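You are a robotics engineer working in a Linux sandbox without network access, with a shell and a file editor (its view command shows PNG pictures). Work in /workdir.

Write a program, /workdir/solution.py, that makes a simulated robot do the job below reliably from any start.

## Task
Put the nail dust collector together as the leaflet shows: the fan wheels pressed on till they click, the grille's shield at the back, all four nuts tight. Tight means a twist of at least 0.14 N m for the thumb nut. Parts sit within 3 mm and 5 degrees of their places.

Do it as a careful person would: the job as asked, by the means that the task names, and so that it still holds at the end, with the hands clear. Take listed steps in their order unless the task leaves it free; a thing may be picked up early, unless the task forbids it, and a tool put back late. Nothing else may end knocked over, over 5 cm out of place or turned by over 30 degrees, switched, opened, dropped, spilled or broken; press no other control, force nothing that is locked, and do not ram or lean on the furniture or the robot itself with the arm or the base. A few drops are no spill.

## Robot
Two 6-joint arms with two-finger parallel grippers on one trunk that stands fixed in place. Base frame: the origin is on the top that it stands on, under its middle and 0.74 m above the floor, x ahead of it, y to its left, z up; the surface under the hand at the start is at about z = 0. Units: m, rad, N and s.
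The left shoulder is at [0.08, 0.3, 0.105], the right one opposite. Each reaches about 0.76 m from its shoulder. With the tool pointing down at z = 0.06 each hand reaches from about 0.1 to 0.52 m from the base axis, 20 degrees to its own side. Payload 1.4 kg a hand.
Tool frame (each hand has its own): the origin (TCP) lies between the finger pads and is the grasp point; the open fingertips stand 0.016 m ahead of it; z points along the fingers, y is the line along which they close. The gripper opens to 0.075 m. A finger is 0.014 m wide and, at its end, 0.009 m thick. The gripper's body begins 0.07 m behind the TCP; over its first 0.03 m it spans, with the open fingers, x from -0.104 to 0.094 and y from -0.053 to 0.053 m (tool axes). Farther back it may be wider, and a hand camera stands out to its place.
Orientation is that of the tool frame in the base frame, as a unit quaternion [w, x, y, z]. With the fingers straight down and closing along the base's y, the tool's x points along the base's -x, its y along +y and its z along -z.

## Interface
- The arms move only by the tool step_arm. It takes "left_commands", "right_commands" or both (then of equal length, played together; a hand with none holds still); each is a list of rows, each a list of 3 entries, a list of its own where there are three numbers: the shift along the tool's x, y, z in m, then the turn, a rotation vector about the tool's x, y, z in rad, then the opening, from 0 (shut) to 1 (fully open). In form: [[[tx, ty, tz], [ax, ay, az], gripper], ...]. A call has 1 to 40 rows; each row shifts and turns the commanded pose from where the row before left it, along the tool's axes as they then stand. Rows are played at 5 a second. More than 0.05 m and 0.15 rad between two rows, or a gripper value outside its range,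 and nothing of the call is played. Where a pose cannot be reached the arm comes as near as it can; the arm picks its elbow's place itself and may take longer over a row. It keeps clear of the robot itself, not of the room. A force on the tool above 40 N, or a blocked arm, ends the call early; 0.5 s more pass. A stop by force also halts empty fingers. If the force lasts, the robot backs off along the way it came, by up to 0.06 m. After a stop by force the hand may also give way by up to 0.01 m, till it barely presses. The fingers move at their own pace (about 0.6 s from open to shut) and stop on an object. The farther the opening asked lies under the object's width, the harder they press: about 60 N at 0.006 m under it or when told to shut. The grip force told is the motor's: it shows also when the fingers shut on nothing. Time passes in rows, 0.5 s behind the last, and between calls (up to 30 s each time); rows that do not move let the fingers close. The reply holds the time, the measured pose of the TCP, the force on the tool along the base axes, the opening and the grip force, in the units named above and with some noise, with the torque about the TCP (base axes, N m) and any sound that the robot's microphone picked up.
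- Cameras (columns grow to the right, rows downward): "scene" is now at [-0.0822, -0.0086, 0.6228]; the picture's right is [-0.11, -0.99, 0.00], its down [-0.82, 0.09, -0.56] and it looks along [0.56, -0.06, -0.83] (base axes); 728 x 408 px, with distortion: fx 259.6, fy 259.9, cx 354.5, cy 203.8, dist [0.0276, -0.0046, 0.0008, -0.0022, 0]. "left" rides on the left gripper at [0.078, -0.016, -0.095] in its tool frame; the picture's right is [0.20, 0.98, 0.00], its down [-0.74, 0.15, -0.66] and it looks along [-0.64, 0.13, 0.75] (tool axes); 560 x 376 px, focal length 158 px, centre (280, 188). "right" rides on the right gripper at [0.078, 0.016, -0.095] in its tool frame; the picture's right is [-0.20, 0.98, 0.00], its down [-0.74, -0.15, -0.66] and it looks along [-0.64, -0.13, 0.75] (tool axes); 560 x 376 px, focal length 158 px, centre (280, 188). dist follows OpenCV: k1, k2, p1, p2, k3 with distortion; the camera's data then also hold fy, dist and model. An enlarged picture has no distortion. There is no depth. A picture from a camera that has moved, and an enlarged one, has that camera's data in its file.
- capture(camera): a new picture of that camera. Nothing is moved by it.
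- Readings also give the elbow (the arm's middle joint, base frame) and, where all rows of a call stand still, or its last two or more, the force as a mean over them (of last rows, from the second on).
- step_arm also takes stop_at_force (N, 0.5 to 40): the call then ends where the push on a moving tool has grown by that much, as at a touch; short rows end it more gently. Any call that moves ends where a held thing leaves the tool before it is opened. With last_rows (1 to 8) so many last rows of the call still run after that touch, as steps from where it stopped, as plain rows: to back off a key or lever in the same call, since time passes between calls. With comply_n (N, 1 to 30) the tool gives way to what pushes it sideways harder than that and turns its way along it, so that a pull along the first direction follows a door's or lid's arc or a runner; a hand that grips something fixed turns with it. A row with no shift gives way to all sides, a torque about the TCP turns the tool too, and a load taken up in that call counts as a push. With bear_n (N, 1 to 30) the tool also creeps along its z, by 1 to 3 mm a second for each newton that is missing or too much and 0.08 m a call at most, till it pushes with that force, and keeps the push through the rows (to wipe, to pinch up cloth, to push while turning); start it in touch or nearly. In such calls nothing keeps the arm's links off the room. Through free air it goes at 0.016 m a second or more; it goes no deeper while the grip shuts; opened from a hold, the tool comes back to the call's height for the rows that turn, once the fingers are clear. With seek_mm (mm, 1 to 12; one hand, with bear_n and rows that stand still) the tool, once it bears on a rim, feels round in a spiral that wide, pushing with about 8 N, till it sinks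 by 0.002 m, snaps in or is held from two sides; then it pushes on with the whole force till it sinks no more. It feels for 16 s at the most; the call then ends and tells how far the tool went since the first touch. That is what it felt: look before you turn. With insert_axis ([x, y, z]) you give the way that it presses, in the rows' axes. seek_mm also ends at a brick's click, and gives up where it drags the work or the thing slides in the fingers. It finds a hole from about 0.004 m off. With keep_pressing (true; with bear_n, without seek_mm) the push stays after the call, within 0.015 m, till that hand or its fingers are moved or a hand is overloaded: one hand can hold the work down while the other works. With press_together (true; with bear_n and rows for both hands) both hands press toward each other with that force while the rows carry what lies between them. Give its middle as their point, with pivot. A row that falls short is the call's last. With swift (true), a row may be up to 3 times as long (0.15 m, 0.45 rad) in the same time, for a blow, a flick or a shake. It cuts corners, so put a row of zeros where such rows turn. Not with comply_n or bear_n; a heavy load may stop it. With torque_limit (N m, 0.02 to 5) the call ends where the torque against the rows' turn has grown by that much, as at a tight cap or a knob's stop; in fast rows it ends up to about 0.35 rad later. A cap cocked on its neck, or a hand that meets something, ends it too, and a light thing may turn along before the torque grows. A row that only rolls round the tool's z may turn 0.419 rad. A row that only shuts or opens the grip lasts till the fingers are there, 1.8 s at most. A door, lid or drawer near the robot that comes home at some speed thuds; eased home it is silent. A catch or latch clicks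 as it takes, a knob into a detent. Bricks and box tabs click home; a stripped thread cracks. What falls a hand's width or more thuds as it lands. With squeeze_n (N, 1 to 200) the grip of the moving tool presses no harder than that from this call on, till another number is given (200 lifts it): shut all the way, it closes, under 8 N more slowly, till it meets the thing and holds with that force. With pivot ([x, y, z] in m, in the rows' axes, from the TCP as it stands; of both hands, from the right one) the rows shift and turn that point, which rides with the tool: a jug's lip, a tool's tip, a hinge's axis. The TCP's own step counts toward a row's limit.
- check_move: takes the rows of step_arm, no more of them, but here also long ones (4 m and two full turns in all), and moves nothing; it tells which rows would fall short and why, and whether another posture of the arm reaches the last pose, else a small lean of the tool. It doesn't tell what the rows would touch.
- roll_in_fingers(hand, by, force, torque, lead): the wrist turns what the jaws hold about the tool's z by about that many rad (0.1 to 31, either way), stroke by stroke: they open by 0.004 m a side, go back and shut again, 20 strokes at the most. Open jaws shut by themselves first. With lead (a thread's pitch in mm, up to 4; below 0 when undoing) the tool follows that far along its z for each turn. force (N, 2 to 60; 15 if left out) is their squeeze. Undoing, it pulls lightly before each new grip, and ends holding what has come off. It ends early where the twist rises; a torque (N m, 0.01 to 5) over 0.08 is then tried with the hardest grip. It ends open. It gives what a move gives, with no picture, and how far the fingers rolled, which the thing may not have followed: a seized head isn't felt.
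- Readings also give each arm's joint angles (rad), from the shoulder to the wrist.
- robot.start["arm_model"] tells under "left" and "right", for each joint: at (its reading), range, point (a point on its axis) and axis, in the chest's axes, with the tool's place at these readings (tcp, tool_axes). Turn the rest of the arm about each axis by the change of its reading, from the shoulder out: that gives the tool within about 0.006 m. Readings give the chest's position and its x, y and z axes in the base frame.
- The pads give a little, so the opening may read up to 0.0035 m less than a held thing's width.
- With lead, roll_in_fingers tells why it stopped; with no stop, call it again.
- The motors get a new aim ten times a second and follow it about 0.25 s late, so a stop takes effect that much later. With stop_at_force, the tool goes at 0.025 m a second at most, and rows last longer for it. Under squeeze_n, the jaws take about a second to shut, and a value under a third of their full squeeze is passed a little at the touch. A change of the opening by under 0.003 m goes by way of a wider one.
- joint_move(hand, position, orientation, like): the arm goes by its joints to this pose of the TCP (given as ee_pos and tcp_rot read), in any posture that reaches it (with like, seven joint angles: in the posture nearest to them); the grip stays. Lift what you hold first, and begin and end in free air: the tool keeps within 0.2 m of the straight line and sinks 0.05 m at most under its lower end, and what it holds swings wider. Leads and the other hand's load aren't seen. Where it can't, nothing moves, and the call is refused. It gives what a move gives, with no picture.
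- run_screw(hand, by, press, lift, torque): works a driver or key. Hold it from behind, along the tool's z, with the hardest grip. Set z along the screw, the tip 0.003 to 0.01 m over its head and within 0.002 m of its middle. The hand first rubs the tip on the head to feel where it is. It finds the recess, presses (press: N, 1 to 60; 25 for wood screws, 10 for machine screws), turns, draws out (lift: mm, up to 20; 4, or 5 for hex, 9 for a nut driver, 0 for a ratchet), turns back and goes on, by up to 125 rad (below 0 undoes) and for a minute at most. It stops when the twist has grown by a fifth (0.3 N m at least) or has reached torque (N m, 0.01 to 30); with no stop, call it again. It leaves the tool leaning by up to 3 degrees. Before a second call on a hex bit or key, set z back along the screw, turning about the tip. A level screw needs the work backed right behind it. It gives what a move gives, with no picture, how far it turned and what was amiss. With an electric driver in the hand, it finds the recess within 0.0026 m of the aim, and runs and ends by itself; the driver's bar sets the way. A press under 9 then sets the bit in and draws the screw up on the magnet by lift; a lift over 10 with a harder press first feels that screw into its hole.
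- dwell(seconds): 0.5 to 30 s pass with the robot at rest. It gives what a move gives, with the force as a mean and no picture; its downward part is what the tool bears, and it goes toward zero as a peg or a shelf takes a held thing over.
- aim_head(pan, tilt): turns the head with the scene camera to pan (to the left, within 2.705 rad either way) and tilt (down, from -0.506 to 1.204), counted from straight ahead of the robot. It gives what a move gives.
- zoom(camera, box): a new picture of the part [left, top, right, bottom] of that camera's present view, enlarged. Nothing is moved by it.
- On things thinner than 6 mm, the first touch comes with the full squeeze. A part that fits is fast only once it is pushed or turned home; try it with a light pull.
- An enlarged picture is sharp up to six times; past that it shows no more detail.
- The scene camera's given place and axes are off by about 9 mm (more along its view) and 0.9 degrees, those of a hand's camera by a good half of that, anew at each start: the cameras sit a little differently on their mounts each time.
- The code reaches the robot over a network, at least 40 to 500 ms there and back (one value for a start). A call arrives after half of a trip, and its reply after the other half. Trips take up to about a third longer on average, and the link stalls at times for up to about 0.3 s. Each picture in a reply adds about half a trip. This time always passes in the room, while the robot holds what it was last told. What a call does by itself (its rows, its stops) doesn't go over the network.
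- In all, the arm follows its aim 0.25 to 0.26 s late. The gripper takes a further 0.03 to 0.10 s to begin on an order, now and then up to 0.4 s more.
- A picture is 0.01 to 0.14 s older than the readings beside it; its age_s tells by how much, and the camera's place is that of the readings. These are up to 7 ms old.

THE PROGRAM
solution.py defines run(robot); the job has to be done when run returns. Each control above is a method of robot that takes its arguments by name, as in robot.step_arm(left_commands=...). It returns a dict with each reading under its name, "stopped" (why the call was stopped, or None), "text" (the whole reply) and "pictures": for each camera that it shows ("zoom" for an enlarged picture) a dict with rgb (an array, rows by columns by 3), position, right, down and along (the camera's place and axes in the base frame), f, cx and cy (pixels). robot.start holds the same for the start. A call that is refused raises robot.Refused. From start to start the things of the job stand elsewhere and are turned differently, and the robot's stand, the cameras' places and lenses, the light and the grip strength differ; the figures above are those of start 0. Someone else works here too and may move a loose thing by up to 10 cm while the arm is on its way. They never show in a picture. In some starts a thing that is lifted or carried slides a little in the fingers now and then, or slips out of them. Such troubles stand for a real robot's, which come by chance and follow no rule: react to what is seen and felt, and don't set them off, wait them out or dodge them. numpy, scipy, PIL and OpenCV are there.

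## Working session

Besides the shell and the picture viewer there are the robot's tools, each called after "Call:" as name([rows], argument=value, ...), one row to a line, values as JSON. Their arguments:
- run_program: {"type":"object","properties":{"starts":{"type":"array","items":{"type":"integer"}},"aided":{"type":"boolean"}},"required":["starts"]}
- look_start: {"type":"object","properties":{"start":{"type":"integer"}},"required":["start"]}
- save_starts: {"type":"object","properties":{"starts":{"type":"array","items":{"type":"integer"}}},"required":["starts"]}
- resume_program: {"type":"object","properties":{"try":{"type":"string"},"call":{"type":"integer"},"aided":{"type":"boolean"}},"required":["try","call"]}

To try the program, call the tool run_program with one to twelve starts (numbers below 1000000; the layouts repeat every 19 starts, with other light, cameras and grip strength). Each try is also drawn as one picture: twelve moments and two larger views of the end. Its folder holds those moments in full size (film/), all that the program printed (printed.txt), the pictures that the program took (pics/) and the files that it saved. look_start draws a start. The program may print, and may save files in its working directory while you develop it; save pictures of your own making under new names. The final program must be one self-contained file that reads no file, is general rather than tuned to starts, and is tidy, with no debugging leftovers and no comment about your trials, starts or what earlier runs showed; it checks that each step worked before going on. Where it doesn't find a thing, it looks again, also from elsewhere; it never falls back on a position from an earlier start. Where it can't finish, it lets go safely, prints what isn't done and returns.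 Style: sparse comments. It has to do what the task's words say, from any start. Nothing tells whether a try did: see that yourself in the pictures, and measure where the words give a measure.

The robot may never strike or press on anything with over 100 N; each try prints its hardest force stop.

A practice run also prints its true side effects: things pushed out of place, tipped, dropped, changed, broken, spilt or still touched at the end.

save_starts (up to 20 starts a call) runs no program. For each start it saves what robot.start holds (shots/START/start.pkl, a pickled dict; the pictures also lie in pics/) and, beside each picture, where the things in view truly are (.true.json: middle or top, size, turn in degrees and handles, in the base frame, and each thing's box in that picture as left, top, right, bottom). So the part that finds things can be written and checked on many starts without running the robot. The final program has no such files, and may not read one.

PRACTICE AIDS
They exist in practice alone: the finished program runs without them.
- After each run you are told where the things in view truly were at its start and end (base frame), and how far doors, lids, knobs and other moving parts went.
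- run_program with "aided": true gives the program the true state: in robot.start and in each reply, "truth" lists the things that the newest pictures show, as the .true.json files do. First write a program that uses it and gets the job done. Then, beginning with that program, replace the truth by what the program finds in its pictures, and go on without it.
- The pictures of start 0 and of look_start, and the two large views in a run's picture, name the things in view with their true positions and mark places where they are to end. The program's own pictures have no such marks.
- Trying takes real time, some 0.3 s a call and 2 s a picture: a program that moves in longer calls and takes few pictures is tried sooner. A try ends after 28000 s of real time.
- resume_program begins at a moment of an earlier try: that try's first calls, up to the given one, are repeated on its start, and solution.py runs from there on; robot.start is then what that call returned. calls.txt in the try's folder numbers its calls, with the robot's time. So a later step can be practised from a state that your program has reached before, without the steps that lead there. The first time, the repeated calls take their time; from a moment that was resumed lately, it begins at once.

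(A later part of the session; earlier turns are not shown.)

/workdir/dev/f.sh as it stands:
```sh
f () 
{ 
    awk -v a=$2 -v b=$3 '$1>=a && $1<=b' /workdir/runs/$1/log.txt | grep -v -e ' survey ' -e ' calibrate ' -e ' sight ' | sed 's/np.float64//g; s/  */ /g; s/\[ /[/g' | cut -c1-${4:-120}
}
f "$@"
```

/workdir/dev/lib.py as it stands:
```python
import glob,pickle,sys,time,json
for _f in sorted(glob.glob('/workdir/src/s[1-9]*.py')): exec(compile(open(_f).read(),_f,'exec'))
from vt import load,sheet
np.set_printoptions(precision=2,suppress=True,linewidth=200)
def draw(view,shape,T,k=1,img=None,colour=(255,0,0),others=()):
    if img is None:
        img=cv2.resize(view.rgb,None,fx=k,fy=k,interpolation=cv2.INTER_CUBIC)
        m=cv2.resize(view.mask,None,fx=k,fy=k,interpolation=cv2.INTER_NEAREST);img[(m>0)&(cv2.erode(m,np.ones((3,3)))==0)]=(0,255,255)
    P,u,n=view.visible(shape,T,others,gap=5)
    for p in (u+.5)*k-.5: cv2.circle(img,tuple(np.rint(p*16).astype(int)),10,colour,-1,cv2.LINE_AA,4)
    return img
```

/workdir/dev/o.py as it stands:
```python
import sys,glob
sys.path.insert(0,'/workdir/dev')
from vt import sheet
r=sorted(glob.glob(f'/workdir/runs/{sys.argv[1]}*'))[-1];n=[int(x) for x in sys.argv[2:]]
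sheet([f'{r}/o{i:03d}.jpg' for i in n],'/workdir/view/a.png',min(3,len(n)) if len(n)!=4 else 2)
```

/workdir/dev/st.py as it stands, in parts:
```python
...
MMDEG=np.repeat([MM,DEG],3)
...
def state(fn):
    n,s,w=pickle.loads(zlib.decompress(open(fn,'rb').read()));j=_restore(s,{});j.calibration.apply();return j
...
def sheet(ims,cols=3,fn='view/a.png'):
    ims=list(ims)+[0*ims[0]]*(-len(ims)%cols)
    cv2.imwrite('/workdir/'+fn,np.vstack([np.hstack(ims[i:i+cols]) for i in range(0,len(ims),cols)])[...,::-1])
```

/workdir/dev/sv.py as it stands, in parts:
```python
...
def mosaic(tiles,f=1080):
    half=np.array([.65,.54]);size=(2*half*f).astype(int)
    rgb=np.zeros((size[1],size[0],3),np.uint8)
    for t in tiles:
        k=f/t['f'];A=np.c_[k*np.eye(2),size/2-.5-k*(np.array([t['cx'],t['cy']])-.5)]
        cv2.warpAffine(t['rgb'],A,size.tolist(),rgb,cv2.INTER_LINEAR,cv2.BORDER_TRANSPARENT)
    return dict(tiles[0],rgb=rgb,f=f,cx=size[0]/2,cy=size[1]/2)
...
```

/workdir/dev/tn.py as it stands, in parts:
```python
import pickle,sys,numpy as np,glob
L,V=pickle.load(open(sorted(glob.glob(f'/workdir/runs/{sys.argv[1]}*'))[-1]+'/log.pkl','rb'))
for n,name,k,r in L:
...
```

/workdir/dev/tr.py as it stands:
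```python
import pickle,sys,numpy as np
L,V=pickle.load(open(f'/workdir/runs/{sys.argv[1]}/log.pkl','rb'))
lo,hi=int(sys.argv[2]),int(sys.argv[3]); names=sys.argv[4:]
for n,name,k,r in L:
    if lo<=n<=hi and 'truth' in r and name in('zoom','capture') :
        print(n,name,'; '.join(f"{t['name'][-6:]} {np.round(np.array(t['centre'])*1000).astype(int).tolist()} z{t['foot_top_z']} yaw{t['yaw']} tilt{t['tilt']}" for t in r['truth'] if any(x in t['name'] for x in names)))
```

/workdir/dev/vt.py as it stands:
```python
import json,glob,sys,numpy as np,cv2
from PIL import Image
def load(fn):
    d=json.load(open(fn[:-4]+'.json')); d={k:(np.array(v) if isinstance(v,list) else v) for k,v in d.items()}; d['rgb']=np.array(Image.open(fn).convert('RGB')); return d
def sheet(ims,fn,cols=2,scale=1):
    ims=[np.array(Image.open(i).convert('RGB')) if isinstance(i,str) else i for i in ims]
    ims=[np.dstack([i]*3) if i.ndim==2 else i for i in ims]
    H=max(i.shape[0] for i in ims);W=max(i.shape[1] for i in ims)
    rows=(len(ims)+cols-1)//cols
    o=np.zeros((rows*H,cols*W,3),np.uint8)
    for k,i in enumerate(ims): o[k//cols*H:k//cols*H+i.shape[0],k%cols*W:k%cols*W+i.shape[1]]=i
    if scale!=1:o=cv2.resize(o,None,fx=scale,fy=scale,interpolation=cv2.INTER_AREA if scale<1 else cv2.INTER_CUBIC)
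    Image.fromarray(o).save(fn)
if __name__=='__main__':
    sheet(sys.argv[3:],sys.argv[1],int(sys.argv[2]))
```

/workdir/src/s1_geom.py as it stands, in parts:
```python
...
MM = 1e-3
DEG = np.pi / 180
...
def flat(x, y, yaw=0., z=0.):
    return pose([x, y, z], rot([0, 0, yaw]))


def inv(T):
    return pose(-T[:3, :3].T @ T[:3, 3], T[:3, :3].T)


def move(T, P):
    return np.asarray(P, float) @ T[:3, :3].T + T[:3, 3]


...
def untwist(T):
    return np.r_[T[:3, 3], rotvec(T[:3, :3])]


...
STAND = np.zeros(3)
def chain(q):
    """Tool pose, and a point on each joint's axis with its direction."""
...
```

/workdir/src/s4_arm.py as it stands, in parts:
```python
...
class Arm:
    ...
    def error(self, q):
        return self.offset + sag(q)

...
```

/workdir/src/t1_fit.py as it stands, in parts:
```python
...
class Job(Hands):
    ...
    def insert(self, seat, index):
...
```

```bash
cd /workdir; bash dev/f.sh 038_start1 455 525 140 | cut -c1-140; echo; bash dev/f.sh 038_start9 436 451 140; echo; bash dev/f.sh 038_start7 1120 1140 140; echo; bash dev/f.sh 038_start6 1975 2040 170; grep -l leant runs/038*/log.pkl
```

```text
456 784s stow motor 4.5 [141.8 -327.5] [407.8 -260.8] 
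459 790s measure motor 0.84 [-1.4 0.8 -1.2 0. 0.5 -0.1] #93
477 807s stow motor 4.5 [140.5 -326.7] [407.8 -260.8] 
480 812s measure motor 0.59 [59.4 -4.7 4.5 -2.8 -10.4 1.9] #94
488 812s stow motor 2.2 [199.8 -332.6] [407.8 -260.8] 
491 819s measure motor 0.77 [-1.8 1. -1.9 0. 0.1 -0.1] #95
508 834s stow motor 2.2 [197.9 -331.6] [407.8 -260.8] 
511 840s measure motor 0.79 [-0.4 0.2 -2.1 -0.1 -0. -0.1] #96
520 856s TROUBLE the motor does not stay in place 

436 843s settled 2.66 
437 843s held 0.4 0.72 [0. 0. -0. -0. 0. 0.1] #88
438 843s measure case 0.52 [0.1 -0.4 -0.6 -0.6 -0. 0. ] #89
438 843s hover [3.4 1.7 16.2 -0.1 -0.6 0.1] 
444 857s settled 2.62 
445 857s held 0.4 0.72 [0. -0. -0. -0. -0.1 0.1] #90
446 857s measure case 0.47 [-2.3 1.4 1.2 0.9 0.1 0.2] #91
446 857s hover [4.7 3.6 13.5 -0.8 -2.2 -0.3] 
447 861s dipped [3.6 1.5 18.1 -0.6 -2.9 -0.1] [-7.5, -2.0, 12.8] 
448 866s stirred [3.9 1.5 18. -0.2 -2.9 0.2] [-3.3, -1.3, 14.1] 
450 868s measure case 0.42 [0.8 -0.6 1.1 -0. -0.6 0.1] #92
450 868s measure case 0.42 [1. -0.7 1.2 -0.1 -0.7 0.1] #93
450 868s TROUBLE the case is not where it was 

1123 1938s measure grille 0.7 [0. 0. 1.2 0.3 -0.5 0.1] #270
1124 1938s measure grille 0.7 [0.1 0.5 -0.3 0.1 -0.1 0. ] #271
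1124 1938s seated grille 0.7 [0.1 0.5 -0.3 0.1 -0.1 0. ] 
1124 1938s CHECKPOINT 8 
1124 1938s fetch nut [190.6 26.6] [(2.1), (2.1), (2.1)] 
1127 1950s measure nut 0.62 [0.6 -0.3 6.3 0.7 -0.7 -0.3] #272
1131 1956s at grasp nut 1.3 [0.7 0.8 0.5 0.1 0.1 -0.1] [0.4 -0.9 0.5 -0.2 0. 0.5] 
1132 1957s grip 0.1 38.6 [-0.2 0. 1. -0. 0. -0. ] 
1135 1961s TROUBLE the fingers missed the nut 

1978 4020s measure nut 0.47 [0.2 -1.7 2.7 0.6 -1.5 -1.3] #414
1981 4029s STOPPED step_arm stopped in row 11 (right hand): the torque grew by the amount asked; the commanded pose is now the measured one 
1981 4029s wring stopped in row 11 (r [-0.1 0.1 0.1 0.2 -0.1 6.9] 
1982 4033s STOPPED step_arm stopped in row 8 (right hand): the torque grew by the amount asked; the commanded pose is now the measured one 
1982 4033s wring stopped in row 8 (ri [-0.4 -0.2 0.1 0.3 -0.1 5.2] 
1982 4033s tight 38.1 
1984 4036s CHECKPOINT 12 
1984 4036s bring rest inf [((3.2), None)] [-0.3 0.1 -0. ] 
1987 4048s measure rest 0.7 [1.9 2. -2.8 0.1 -0.6 -0.5] #415
1989 4054s STOPPED step_arm stopped in row 4 (right hand): the arm was blocked (hand on something outside); the commanded pose is now the measured one 
1989 4054s pressed [-0.2 2.3 0.6] 
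1991 4066s dragged [-280.1 107.3 -0. ] [-284.9 108.1 -0. ] 
1994 4069s measure rest 0.75 [0.4 -0.1 0.4 -0.4 1. 4.1] #416
1994 4069s fetch rest [471.3 -457.2] [(0.4), (1.4), (2.4)] 
1999 4082s measure grille 0.69 [-0.2 1.7 0.4 -0.2 -0.8 -0.3] #417
2000 4082s measure grille 0.68 [-0.9 0.3 0.6 -0. -0.5 0. ] #418
2001 4082s measure case 0.62 [1.1 1.9 0.7 0.6 -0.7 -0. ] #419
2004 4095s measure rest 0.72 [-0.6 -1.8 0.5 -0.5 -0.2 0.2] #420
2014 4115s at grasp rest 3.1 [2.2 -3.5 0.1 0.7 0.4 -0.1] [-0. -0.1 -1.4 1.4 0.5 0.5] 
2015 4117s grip 45.1 52.9 [2.1 -0. 1.1 0. 0.5 -0. ] 
2017 4119s held 1 0.77 [0.1 -0.1 -1.5 0.4 -0.8 0.3] #421
2017 4119s turn 0.2 
2018 4122s STOPPED step_arm stopped in row 7 (right hand): the held thing left the tool; the commanded pose is now the measured one 
2018 4122s TROUBLE the arm was stopped: stopped in row 7 (right hand): the held thing left the tool; the commanded pose is now the measured one 
2030 4134s measure case 0.74 [-1.4 -1.6 0.1 0.1 -0.1 0.1] #422
2030 4134s fetch rest [489.1 -330.1] [(0.4), (1.4), (1.5)] 
2034 4151s measure grille 0.71 [0.1 0.6 0.2 -0.1 -0.8 -0. ] #423
2035 4151s measure grille 0.71 [-1. -0.4 0.8 -0.2 -0.6 0.1] #424
2036 4151s measure case 0.63 [0.3 -1.2 2.9 -0.2 -0.3 -0. ] #425
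2039 4164s measure rest 0.78 [-1.8 -4.2 -0.9 -1. -0.6 -0.2] #426
runs/038_start3/log.pkl
```

```bash
cd /workdir; python3 dev/tr.py 038_start7 1124 1152 nut | cut -c1-330; bash dev/f.sh 038_start7 1136 1165 140; python3 dev/tr.py 038_start1 455 512 motor | cut -c1-200; python3 - <<'E'
import pickle
L,V=pickle.load(open('runs/038_start3/log.pkl','rb'))
for n,name,k,r in L:
    if 'leant' in r['text']: print(n,r['right_ee_pos'],r['right_joint angles'],r['text'][-300:]);N=n
import os;os.system(f'bash dev/f.sh 038_start3 {N-12} {N+5} 150')
E
python3 dev/o.py 038_start7 272
```

```text
1124 zoom mb nut [410, -38, 8] z[0.0, 0.017] yaw-77.0 tilt0; mb nut [369, -2, 8] z[0.0, 0.017] yaw-5.0 tilt0; mb nut [195, 30, 8] z[0.0, 0.017] yaw167.0 tilt0; mb nut [298, 60, 8] z[0.0, 0.017] yaw-170.0 tilt0
1127 zoom mb nut [410, -38, 8] z[0.0, 0.017] yaw-77.0 tilt0; mb nut [369, -2, 8] z[0.0, 0.017] yaw-5.0 tilt0; mb nut [195, 30, 8] z[0.0, 0.017] yaw167.0 tilt0; mb nut [298, 60, 8] z[0.0, 0.017] yaw-170.0 tilt0
1141 capture mb nut [410, -38, 8] z[0.0, 0.017] yaw-77.0 tilt0; mb nut [369, -2, 8] z[0.0, 0.017] yaw-5.0 tilt0; mb nut [136, 110, 8] z[0.0, 0.017] yaw164.0 tilt0; mb nut [298, 60, 8] z[0.0, 0.017] yaw-170.0 tilt0
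1142 zoom mb nut [410, -38, 8] z[0.0, 0.017] yaw-77.0 tilt0; mb nut [369, -2, 8] z[0.0, 0.017] yaw-5.0 tilt0; mb nut [136, 110, 8] z[0.0, 0.017] yaw164.0 tilt0; mb nut [298, 60, 8] z[0.0, 0.017] yaw-170.0 tilt0
1143 zoom mb nut [410, -38, 8] z[0.0, 0.017] yaw-77.0 tilt0; mb nut [369, -2, 8] z[0.0, 0.017] yaw-5.0 tilt0; mb nut [136, 110, 8] z[0.0, 0.017] yaw164.0 tilt0; mb nut [298, 60, 8] z[0.0, 0.017] yaw-170.0 tilt0
1144 zoom mb nut [410, -38, 8] z[0.0, 0.017] yaw-77.0 tilt0; mb nut [369, -2, 8] z[0.0, 0.017] yaw-5.0 tilt0; mb nut [136, 110, 8] z[0.0, 0.017] yaw164.0 tilt0; mb nut [298, 60, 8] z[0.0, 0.017] yaw-170.0 tilt0
1145 zoom mb nut [410, -38, 8] z[0.0, 0.017] yaw-77.0 tilt0; mb nut [369, -2, 8] z[0.0, 0.017] yaw-5.0 tilt0; mb nut [136, 110, 8] z[0.0, 0.017] yaw164.0 tilt0; mb nut [298, 60, 8] z[0.0, 0.017] yaw-170.0 tilt0
1146 zoom mb nut [410, -38, 8] z[0.0, 0.017] yaw-77.0 tilt0; mb nut [369, -2, 8] z[0.0, 0.017] yaw-5.0 tilt0; mb nut [136, 110, 8] z[0.0, 0.017] yaw164.0 tilt0; mb nut [298, 60, 8] z[0.0, 0.017] yaw-170.0 tilt0
1147 zoom mb nut [410, -38, 8] z[0.0, 0.017] yaw-77.0 tilt0; mb nut [369, -2, 8] z[0.0, 0.017] yaw-5.0 tilt0; mb nut [136, 110, 8] z[0.0, 0.017] yaw164.0 tilt0; mb nut [298, 60, 8] z[0.0, 0.017] yaw-170.0 tilt0
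1147 1974s measure case 0.68 [-1.5 0.7 -0.4 0. -0.1 -0.4] #273
1155 1974s fetch nut [131.1 105.8] [(2.1), (2.1), (2.2)] 
1158 1992s measure nut 0.62 [1. -1.5 9.5 0.7 -0.4 -0.2] #274
1162 1999s at grasp nut 1.1 [0.9 -1.3 1.2 -0.1 0. -0.2] [0.2 -0.9 -0.2 0.3 0.5 0.3] 
1163 2000s grip 20.4 50.6 [0.9 -0. 1.2 -0. 0. -0. ] 
1165 2002s held 1 0.69 [-1.8 -1.4 3.7 0.1 3.1 0.2] #275
1165 2002s turn 2.0 
459 zoom  motor [143, -325, 14] z[0.0, 0.028] yaw-25.0 tilt0;  motor [334, -135, 21] z[0.007, 0.035] yaw117.0 tilt0
480 zoom  motor [199, -330, 14] z[0.0, 0.028] yaw-27.0 tilt0;  motor [334, -135, 21] z[0.007, 0.035] yaw117.0 tilt0
491 zoom  motor [199, -330, 14] z[0.0, 0.028] yaw-27.0 tilt0;  motor [334, -135, 21] z[0.007, 0.035] yaw117.0 tilt0
511 zoom  motor [199, -330, 14] z[0.0, 0.028] yaw-27.0 tilt0;  motor [334, -135, 21] z[0.007, 0.035] yaw117.0 tilt0
1264 2526s measure case 0.78 [-0.5 1.5 1.9 -0.4 -0.1 -0.1] #317
1265 2526s measure wheel 0.78 [0.4 -1.1 0.1 0.1 0.5 -0.2] #318
1265 2526s seated wheel 0.78 [0.4 -1.1 0.1 0.1 0.5 -0.2] 
1271 2538s click 4 snap 
1272 2540s CHECKPOINT 4 
1272 2540s bring guard inf [((6.1), None), ((8.1), 'grille'), ((8.9), 'filter')] [-0. 0.1 -0. ] 
1275 2552s measure guard 0.85 [-2.3 2.7 -1.8 0.5 -0.2 1. ] #319
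1277 2557s pressed [-6.1 6.4 -5.9] 
1278 2561s dragged [-0.2 80. -0. ] [6.8 84.5 -0. ] 
1281 2564s measure guard 0.66 [-40.9 8.6 -1. -0. 1.3 -7.2] #320
1281 2564s bring guard inf [((11.3), None), ((13.3), 'grille'), ((15.3), 'filter')] [-0.1 0. -0. ] 
1276 [0.5622, -0.7054, 0.053] [-0.6, 0.986, 0.0, 0.88, 0.567, 1.611, -1.459]  -1.459]
right_elbow: [0.2608, -0.4353, 0.2522]
right joints allow a turn about the tool's z of: [0.698, -0.524]
the right upper arm leant on something, up to 6 N
chest position: [0.0001, -0.0001, 0.1052]
chest axes: [[1.0, 0.0, 0.0], [0.0, 1.0, 0.0], [0.0, 0.0, 1.0]]
head pan, tilt: [-0.449, 0.949]
```

View /workdir/view/a.png

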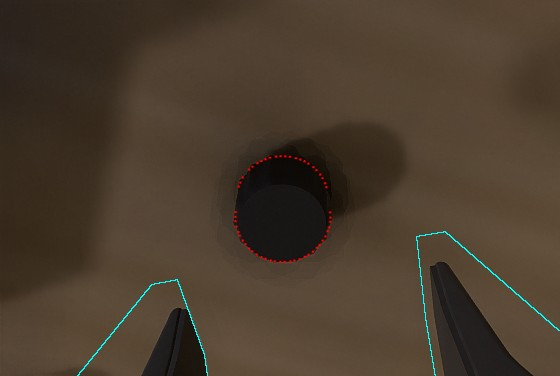

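```bash
cd /workdir; cat > dev/t23.py <<'E'
import os,sys; os.chdir('/workdir'); sys.path.insert(0,'dev')
from st import *
for r in sorted(glob.glob('runs/038*')):
    L,V=pickle.load(open(r+'/log.pkl','rb'));j=state(sorted(glob.glob(r+'/state*.z'))[0])
    th=[[t for t in x[3]['truth'] if 'leaflet' in t['name']] for x in L if 'truth' in x[3]];th=[t[0] for t in th if t]
    T=flat(*th[0]['centre'][:2],th[0]['yaw']*DEG)
    a,b=np.array([0,-.091,.002]),np.array([0,.055,.265]);out=[]
    for n,name,k,rep in L:
        if name!='step_arm':continue
        q=np.delete(rep['right_joint angles'],2);q=q+j.arm.error(q);_,J,_=chain(q)
        P=move(inv(T),np.linspace(J[1],J[2],27));s=np.clip((P-a)@(b-a)/((b-a)@(b-a)),0,1);C=a+s[:,None]*(b-a);C[:,0]=np.clip(P[:,0],-.21,.21)
        d=np.linalg.norm(P-C,axis=1);out.append((round(d.min()*1000),n,int(d.argmin()),(P-C)[d.argmin()].round(3).tolist(),'leant' in rep['text']))
    print(r[14:],th[0]['centre'],th[-1]['centre'],th[-1]['yaw'],(j.leaflet.T[:2,3]).round(3),sorted(out)[:2],[o for o in out if o[-1]])
E
python3 dev/t23.py; ls runs/038_start3/film; python3 dev/o.py 038_start3 319 320
```

```text
0 [0.198, -0.566, 0.133] [0.198, -0.566, 0.133] 130.0 [ 0.2  -0.58] [(55, 519, 5, [0.025, -0.043, 0.024], False), (56, 518, 5, [0.026, -0.043, 0.024], False)] []
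1 [0.249, -0.604, 0.133] [0.238, -0.613, 0.133] 137.0 [ 0.26 -0.61] [(75, 1383, 10, [0.028, -0.061, 0.034], False), (75, 1384, 10, [0.028, -0.061, 0.034], False)] []
10 [0.279, -0.563, 0.133] [0.279, -0.563, 0.133] 135.0 [ 0.28 -0.57] [(79, 501, 7, [0.056, -0.049, 0.027], False), (79, 502, 7, [0.056, -0.049, 0.027], False)] []
13 [0.202, -0.54, 0.133] [0.202, -0.54, 0.133] 134.0 [ 0.22 -0.57] [(47, 11, 0, [0.035, -0.028, 0.016], False), (47, 12, 0, [0.035, -0.028, 0.016], False)] []
16 [0.224, -0.56, 0.133] [0.224, -0.56, 0.133] 135.0 [ 0.23 -0.57] [(77, 16, 2, [0.055, -0.047, 0.026], False), (78, 14, 2, [0.056, -0.048, 0.027], False)] []
3 [0.206, -0.545, 0.133] [0.194, -0.547, 0.133] 132.0 [ 0.22 -0.56] [(46, 1276, 2, [0.022, -0.036, 0.02], True), (46, 1277, 2, [0.022, -0.036, 0.02], False)] [(46, 1276, 2, [0.022, -0.036, 0.02], True)]
4 [0.197, -0.565, 0.133] [0.197, -0.565, 0.133] 130.0 [ 0.2  -0.58] [(69, 479, 2, [0.049, -0.043, 0.024], False), (69, 482, 2, [0.049, -0.043, 0.024], False)] []
5 [0.298, -0.664, 0.133] [0.298, -0.664, 0.133] 132.0 [ 0.3  -0.67] [(122, 737, 17, [0.058, -0.094, 0.052], False), (122, 738, 17, [0.058, -0.094, 0.052], False)] []
6 [0.228, -0.588, 0.133] [0.228, -0.588, 0.133] 134.0 [ 0.23 -0.59] [(80, 1214, 7, [0.04, -0.061, 0.034], False), (81, 1211, 7, [0.041, -0.061, 0.034], False)] []
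7 [0.255, -0.587, 0.133] [0.255, -0.587, 0.133] 138.0 [ 0.27 -0.6 ] [(77, 962, 8, [0.034, -0.061, 0.034], False), (78, 961, 8, [0.034, -0.061, 0.034], False)] []
8 [0.24, -0.62, 0.133] [0.24, -0.62, 0.133] 131.0 [ 0.24 -0.63] [(89, 302, 13, [0.035, -0.072, 0.04], False), (89, 303, 12, [0.042, -0.068, 0.038], False)] []
9 [0.212, -0.586, 0.133] [0.212, -0.586, 0.133] 136.0 [ 0.22 -0.59] [(89, 1152, 6, [0.039, -0.07, 0.039], False), (89, 1153, 6, [0.039, -0.07, 0.039], False)] []
00_0s.png
01_117s.png
02_248s.png
03_497s.png
04_948s.png
05_1237s.png
06_1675s.png
07_2260s.png
08_2991s.png
09_3496s.png
10_4012s.png
11_4602s.png
```

```bash
cd /workdir; cat > dev/t23.py <<'E'
import os,sys; os.chdir('/workdir'); sys.path.insert(0,'dev')
from st import *
for r in sorted(glob.glob(f'runs/{sys.argv[1]}*')):
    L,V=pickle.load(open(r+'/log.pkl','rb'));j=state(sorted(glob.glob(r+'/state*.z'),key=lambda x:int(x.split('state')[1][:-2]))[0])
    th=[(x[0],t) for x in L if 'truth' in x[3] for t in x[3]['truth'] if 'leaflet' in t['name']]
    T=flat(*th[0][1]['centre'][:2],th[0][1]['yaw']*DEG)
    ch=[(a[0],b[0],b[1]['centre'][:2]) for a,b in zip(th,th[1:]) if np.abs(np.subtract(a[1]['centre'],b[1]['centre'])).max()>.0015]
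    print(r[14:],(untwist(inv(T)@j.leaflet.T)/MMDEG)[[0,1,5]].round(),(STAND/MM).round(),ch)
E
python3 dev/t23.py 038
```

```text
0 [-11.   3.  -1.] [-7. -1. -1.] []
1 [-10.  -0.  -0.] [-0. -3. -1.] [(459, 460, [0.247, -0.606]), (460, 461, [0.238, -0.613])]
10 [-8.  2. -1.] [11. -2. -7.] []
13 [-32.   5.  -1.] [  5. -10.  -5.] []
16 [-16.   3.  -2.] [ 9.  4. -3.] []
3 [-18.  -1.  -1.] [19.  1. -8.] [(1248, 1287, [0.195, -0.547])]
4 [-14.   2.   1.] [ 3.  1. -3.] []
5 [-11.   3.   0.] [11. -4. -6.] []
6 [-9. -0. -0.] [-9.  0. -3.] []
7 [-14.  -1.   2.] [ 3. -6. -5.] []
8 [-9.  6. -1.] [-11.   4.  -2.] []
9 [-12.   1.  -1.] [-12.   3.  -2.] []
```

```bash
cd /workdir; grep -h " seated " runs/038_start{13,16,0,6,8}/log.txt | grep -E "wheel|motor" | sed 's/  */ /g'; grep -B1 " seated wheel" runs/038_start{13,16}/log.txt | grep measure; python3 dev/tr.py 038_start13 458 485 wheel | cut -c1-170 | head -5;  python3 dev/tr.py 038_start16 498 526 wheel | cut -c1-170| head -5
```

```text
391 802s seated motor 0.95 [-0.4 0.5 -0.7 0.3 0.2 0. ] 
426 867s seated motor 0.95 [-0.3 1.2 -1.5 0.2 0.6 0.3] 
465 923s seated wheel 0.44 [-0.6 1.1 7. -7.1 -6. -0.5] 
194 377s seated motor 0.92 [-0.2 0.2 -0.7 -0. -0.1 0. ] 
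353 646s seated motor 0.86 [-0.1 0.6 -1.2 0.3 0.4 0.1] 
512 872s seated wheel 0.71 [-2.6 1.5 7.6 -4.2 -3.5 -0.4] 
269 505s seated motor 0.92 [ 0. -0. -0.2 -0.2 0.3 0. ] 
294 539s seated motor 0.89 [-1. 0.4 -1.1 -0.1 0.4 0.1] 
475 644s seated wheel 0.67 [-0.2 1.1 0.1 -0. 0.2 0.2] 
507 690s seated wheel 0.6 [-0.7 -0.6 0.2 -0.6 0.4 -0.2] 
385 826s seated motor 0.95 [-0.4 0.5 -0.8 0.2 0.2 -0. ] 
1108 2162s seated motor 0.88 [-0.1 -0.4 -1. -0.2 0.6 -0.1] 
1154 2229s seated wheel 0.67 [ 0. -0.7 -0.7 0.9 1.2 -0. ] 
1193 2278s seated wheel 0.7 [-0.2 -0.7 -0.9 0.1 0.4 -0.1] 
157 304s seated motor 0.96 [-1. 1.4 -0.4 0.4 0.1 0. ] 
181 342s seated motor 0.9 [-1.1 0.5 -0.9 -0. 0.5 0.2] 
230 397s seated wheel 0.61 [-0.3 0.9 0.4 0. -1.5 0.1] 
265 450s seated wheel 0.62 [ 0.3 -1.1 0.1 -0.3 0.2 -0.2] 
runs/038_start13/log.txt-465 923s measure wheel 0.44 [-0.6  1.1  7.  -7.1 -6.  -0.5] #101
runs/038_start16/log.txt-512 872s measure wheel 0.71 [-2.6  1.5  7.6 -4.2 -3.5 -0.4] #132
458 zoom  wheel [326, -95, 50] z[0.041, 0.059] yaw-69.0 tilt1;  wheel [137, -182, 8] z[0.0, 0.016] yaw128.0 tilt0
464 zoom  wheel [326, -101, 40] z[0.011, 0.068] yaw-66.0 tilt33;  wheel [137, -182, 8] z[0.0, 0.016] yaw128.0 tilt0
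465 zoom  wheel [326, -101, 40] z[0.011, 0.068] yaw-66.0 tilt33;  wheel [137, -182, 8] z[0.0, 0.016] yaw128.0 tilt0
498 zoom  wheel [187, -298, 8] z[0.0, 0.016] yaw151.0 tilt0;  wheel [275, -77, 55] z[0.045, 0.065] yaw-21.0 tilt3
502 zoom  wheel [187, -298, 8] z[0.0, 0.016] yaw151.0 tilt0;  wheel [271, -80, 50] z[0.039, 0.061] yaw-22.0 tilt3
503 zoom  wheel [187, -298, 8] z[0.0, 0.016] yaw151.0 tilt0;  wheel [271, -80, 50] z[0.039, 0.061] yaw-22.0 tilt3
505 zoom  wheel [187, -298, 8] z[0.0, 0.016] yaw151.0 tilt0;  wheel [272, -80, 48] z[0.037, 0.059] yaw-22.0 tilt4
506 zoom  wheel [187, -298, 8] z[0.0, 0.016] yaw151.0 tilt0;  wheel [272, -80, 48] z[0.037, 0.059] yaw-22.0 tilt4
```

```bash
cd /workdir; cat dev/t5.py; cat dev/sv.py | head -30; ls runs/038_start16/pics | head -12; python3 - <<'E'
import os,sys; os.chdir('/workdir'); sys.path.insert(0,'dev')
from st import *
ims=[]
for s in (16,3,6,13):
    fs=sorted(glob.glob(f'runs/038_start{s}/pics/*zoom*.png'),key=lambda x:int(x.split('/')[-1].split('_')[0]))[:6]
    v=mosaic([load(f) for f in fs]);ims.append(np.clip(v.rgb[:420,350:1300]*1.4,0,255).astype(np.uint8))
sheet(ims,2)
E
```

```text
from lib import *
from sv import data
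PARK=np.array([0,-.35,.85,.3,1.57,0])
COUNT=dict(case=1,grille=1,rest=1,guard=1,filter=2,wheel=2,motor=2,nut=4)
for k in MERIT: MERIT[k]=0.03
ims=[]
for r in sorted(glob.glob('runs/012*')):
    w,tiles,tr=data(r);v=mosaic(tiles);cover_robot(v,PARK);out=r[-2:];t0=time.time();things=[];im=v.rgb.copy()
    for k,n in COUNT.items():
        P=np.array([t['centre'][:2]+[t['yaw']] for t in tr if t['name'].endswith(k)])
        c=find(v,k,(.38,-.28),.5,count=n+(k!='case'),slack=6 if k=='case' else 1)
        if k=='case':
            T=c[0][1];v.T=flat(*P[0,:2],P[0,2]*DEG)@inv(T)@v.T;c[0]=(c[0][0],flat(*P[0,:2],P[0,2]*DEG))
        out+=f' {k[:3]}:'+','.join((f'[{d/MM:.0f}]' if d<.025 else 'X')+f'{m*100:.0f}' for m,T in c[:n+1] for d in[np.linalg.norm(P[:,:2]-T[:2,3],axis=1).min()])
        for m,T in c[:n]:
            draw(v,SHAPES[k],inv(v.T)@T,img=im)
            for H in hulls(SHAPES[k],T): v.cover(move(inv(v.T),H))
        if k=='case':
            w=View(w);w.T=v.T;T=find_leaflet(w,P[0,:2]);t=[t for t in json.load(open(r+'/truth.json'))+json.load(open(f'shots/{int(r[-2:])%19}/pics/000_scene.true.json'))['things'] if t['name'].endswith('leaflet')]
            if t: d=untwist(inv(flat(*t[0]['centre'][:2],t[0]['yaw']*DEG))@T);out+=f' leaf {d[0]/MM:.0f} {d[1]/MM:.0f} {d[5]/DEG:.0f}'
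            for H in hulls(SHAPES['leaflet'],T): v.cover(move(inv(v.T),H))
    print(out,round(time.time()-t0,1))
    im[v.mask>0,2]=160
    ims.append(im[:900,150:])
sheet(ims[:2]+ims[7:9],'view/a.png',2,.55)
from lib import *
def mosaic(tiles,f=1080):
    half=np.array([.65,.54]);size=(2*half*f).astype(int)
    rgb=np.zeros((size[1],size[0],3),np.uint8)
    for t in tiles:
        k=f/t['f'];A=np.c_[k*np.eye(2),size/2-.5-k*(np.array([t['cx'],t['cy']])-.5)]
        cv2.warpAffine(t['rgb'],A,size.tolist(),rgb,cv2.INTER_LINEAR,cv2.BORDER_TRANSPARENT)
    return dict(tiles[0],rgb=rgb,f=f,cx=size[0]/2,cy=size[1]/2)
def data(run):
    fs=sorted(glob.glob(run+'/pics/*.png'));fs=[f for f in fs if '/000_' not in f]
    i=[k for k,f in enumerate(fs) if f.endswith('scene.png')][0]
    tr=[]
    try:
      for t in json.load(open(run+'/truth.json')):
        if not any(t['name']==u['name'] and np.allclose(t['centre'],u['centre']) for u in tr): tr.append(t)
    except FileNotFoundError: pass
    return load(fs[i]),[load(f) for f in fs[i+1:i+7]],tr
if __name__=='__main__':
    ims=[]
    for r in sorted(glob.glob('runs/012*')):
        w,tiles,tr=data(r);print(r,len(tr),[round(t['f']) for t in tiles]);ims.append(mosaic(tiles)['rgb'])
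    sheet(ims[:6],'view/a.png',3,.47)
000_left.json
000_left.png
000_right.json
000_right.png
000_scene.json
000_scene.png
004_scene.json
004_scene.png
005_zoom.json
005_zoom.png
006_zoom.json
006_zoom.png
```

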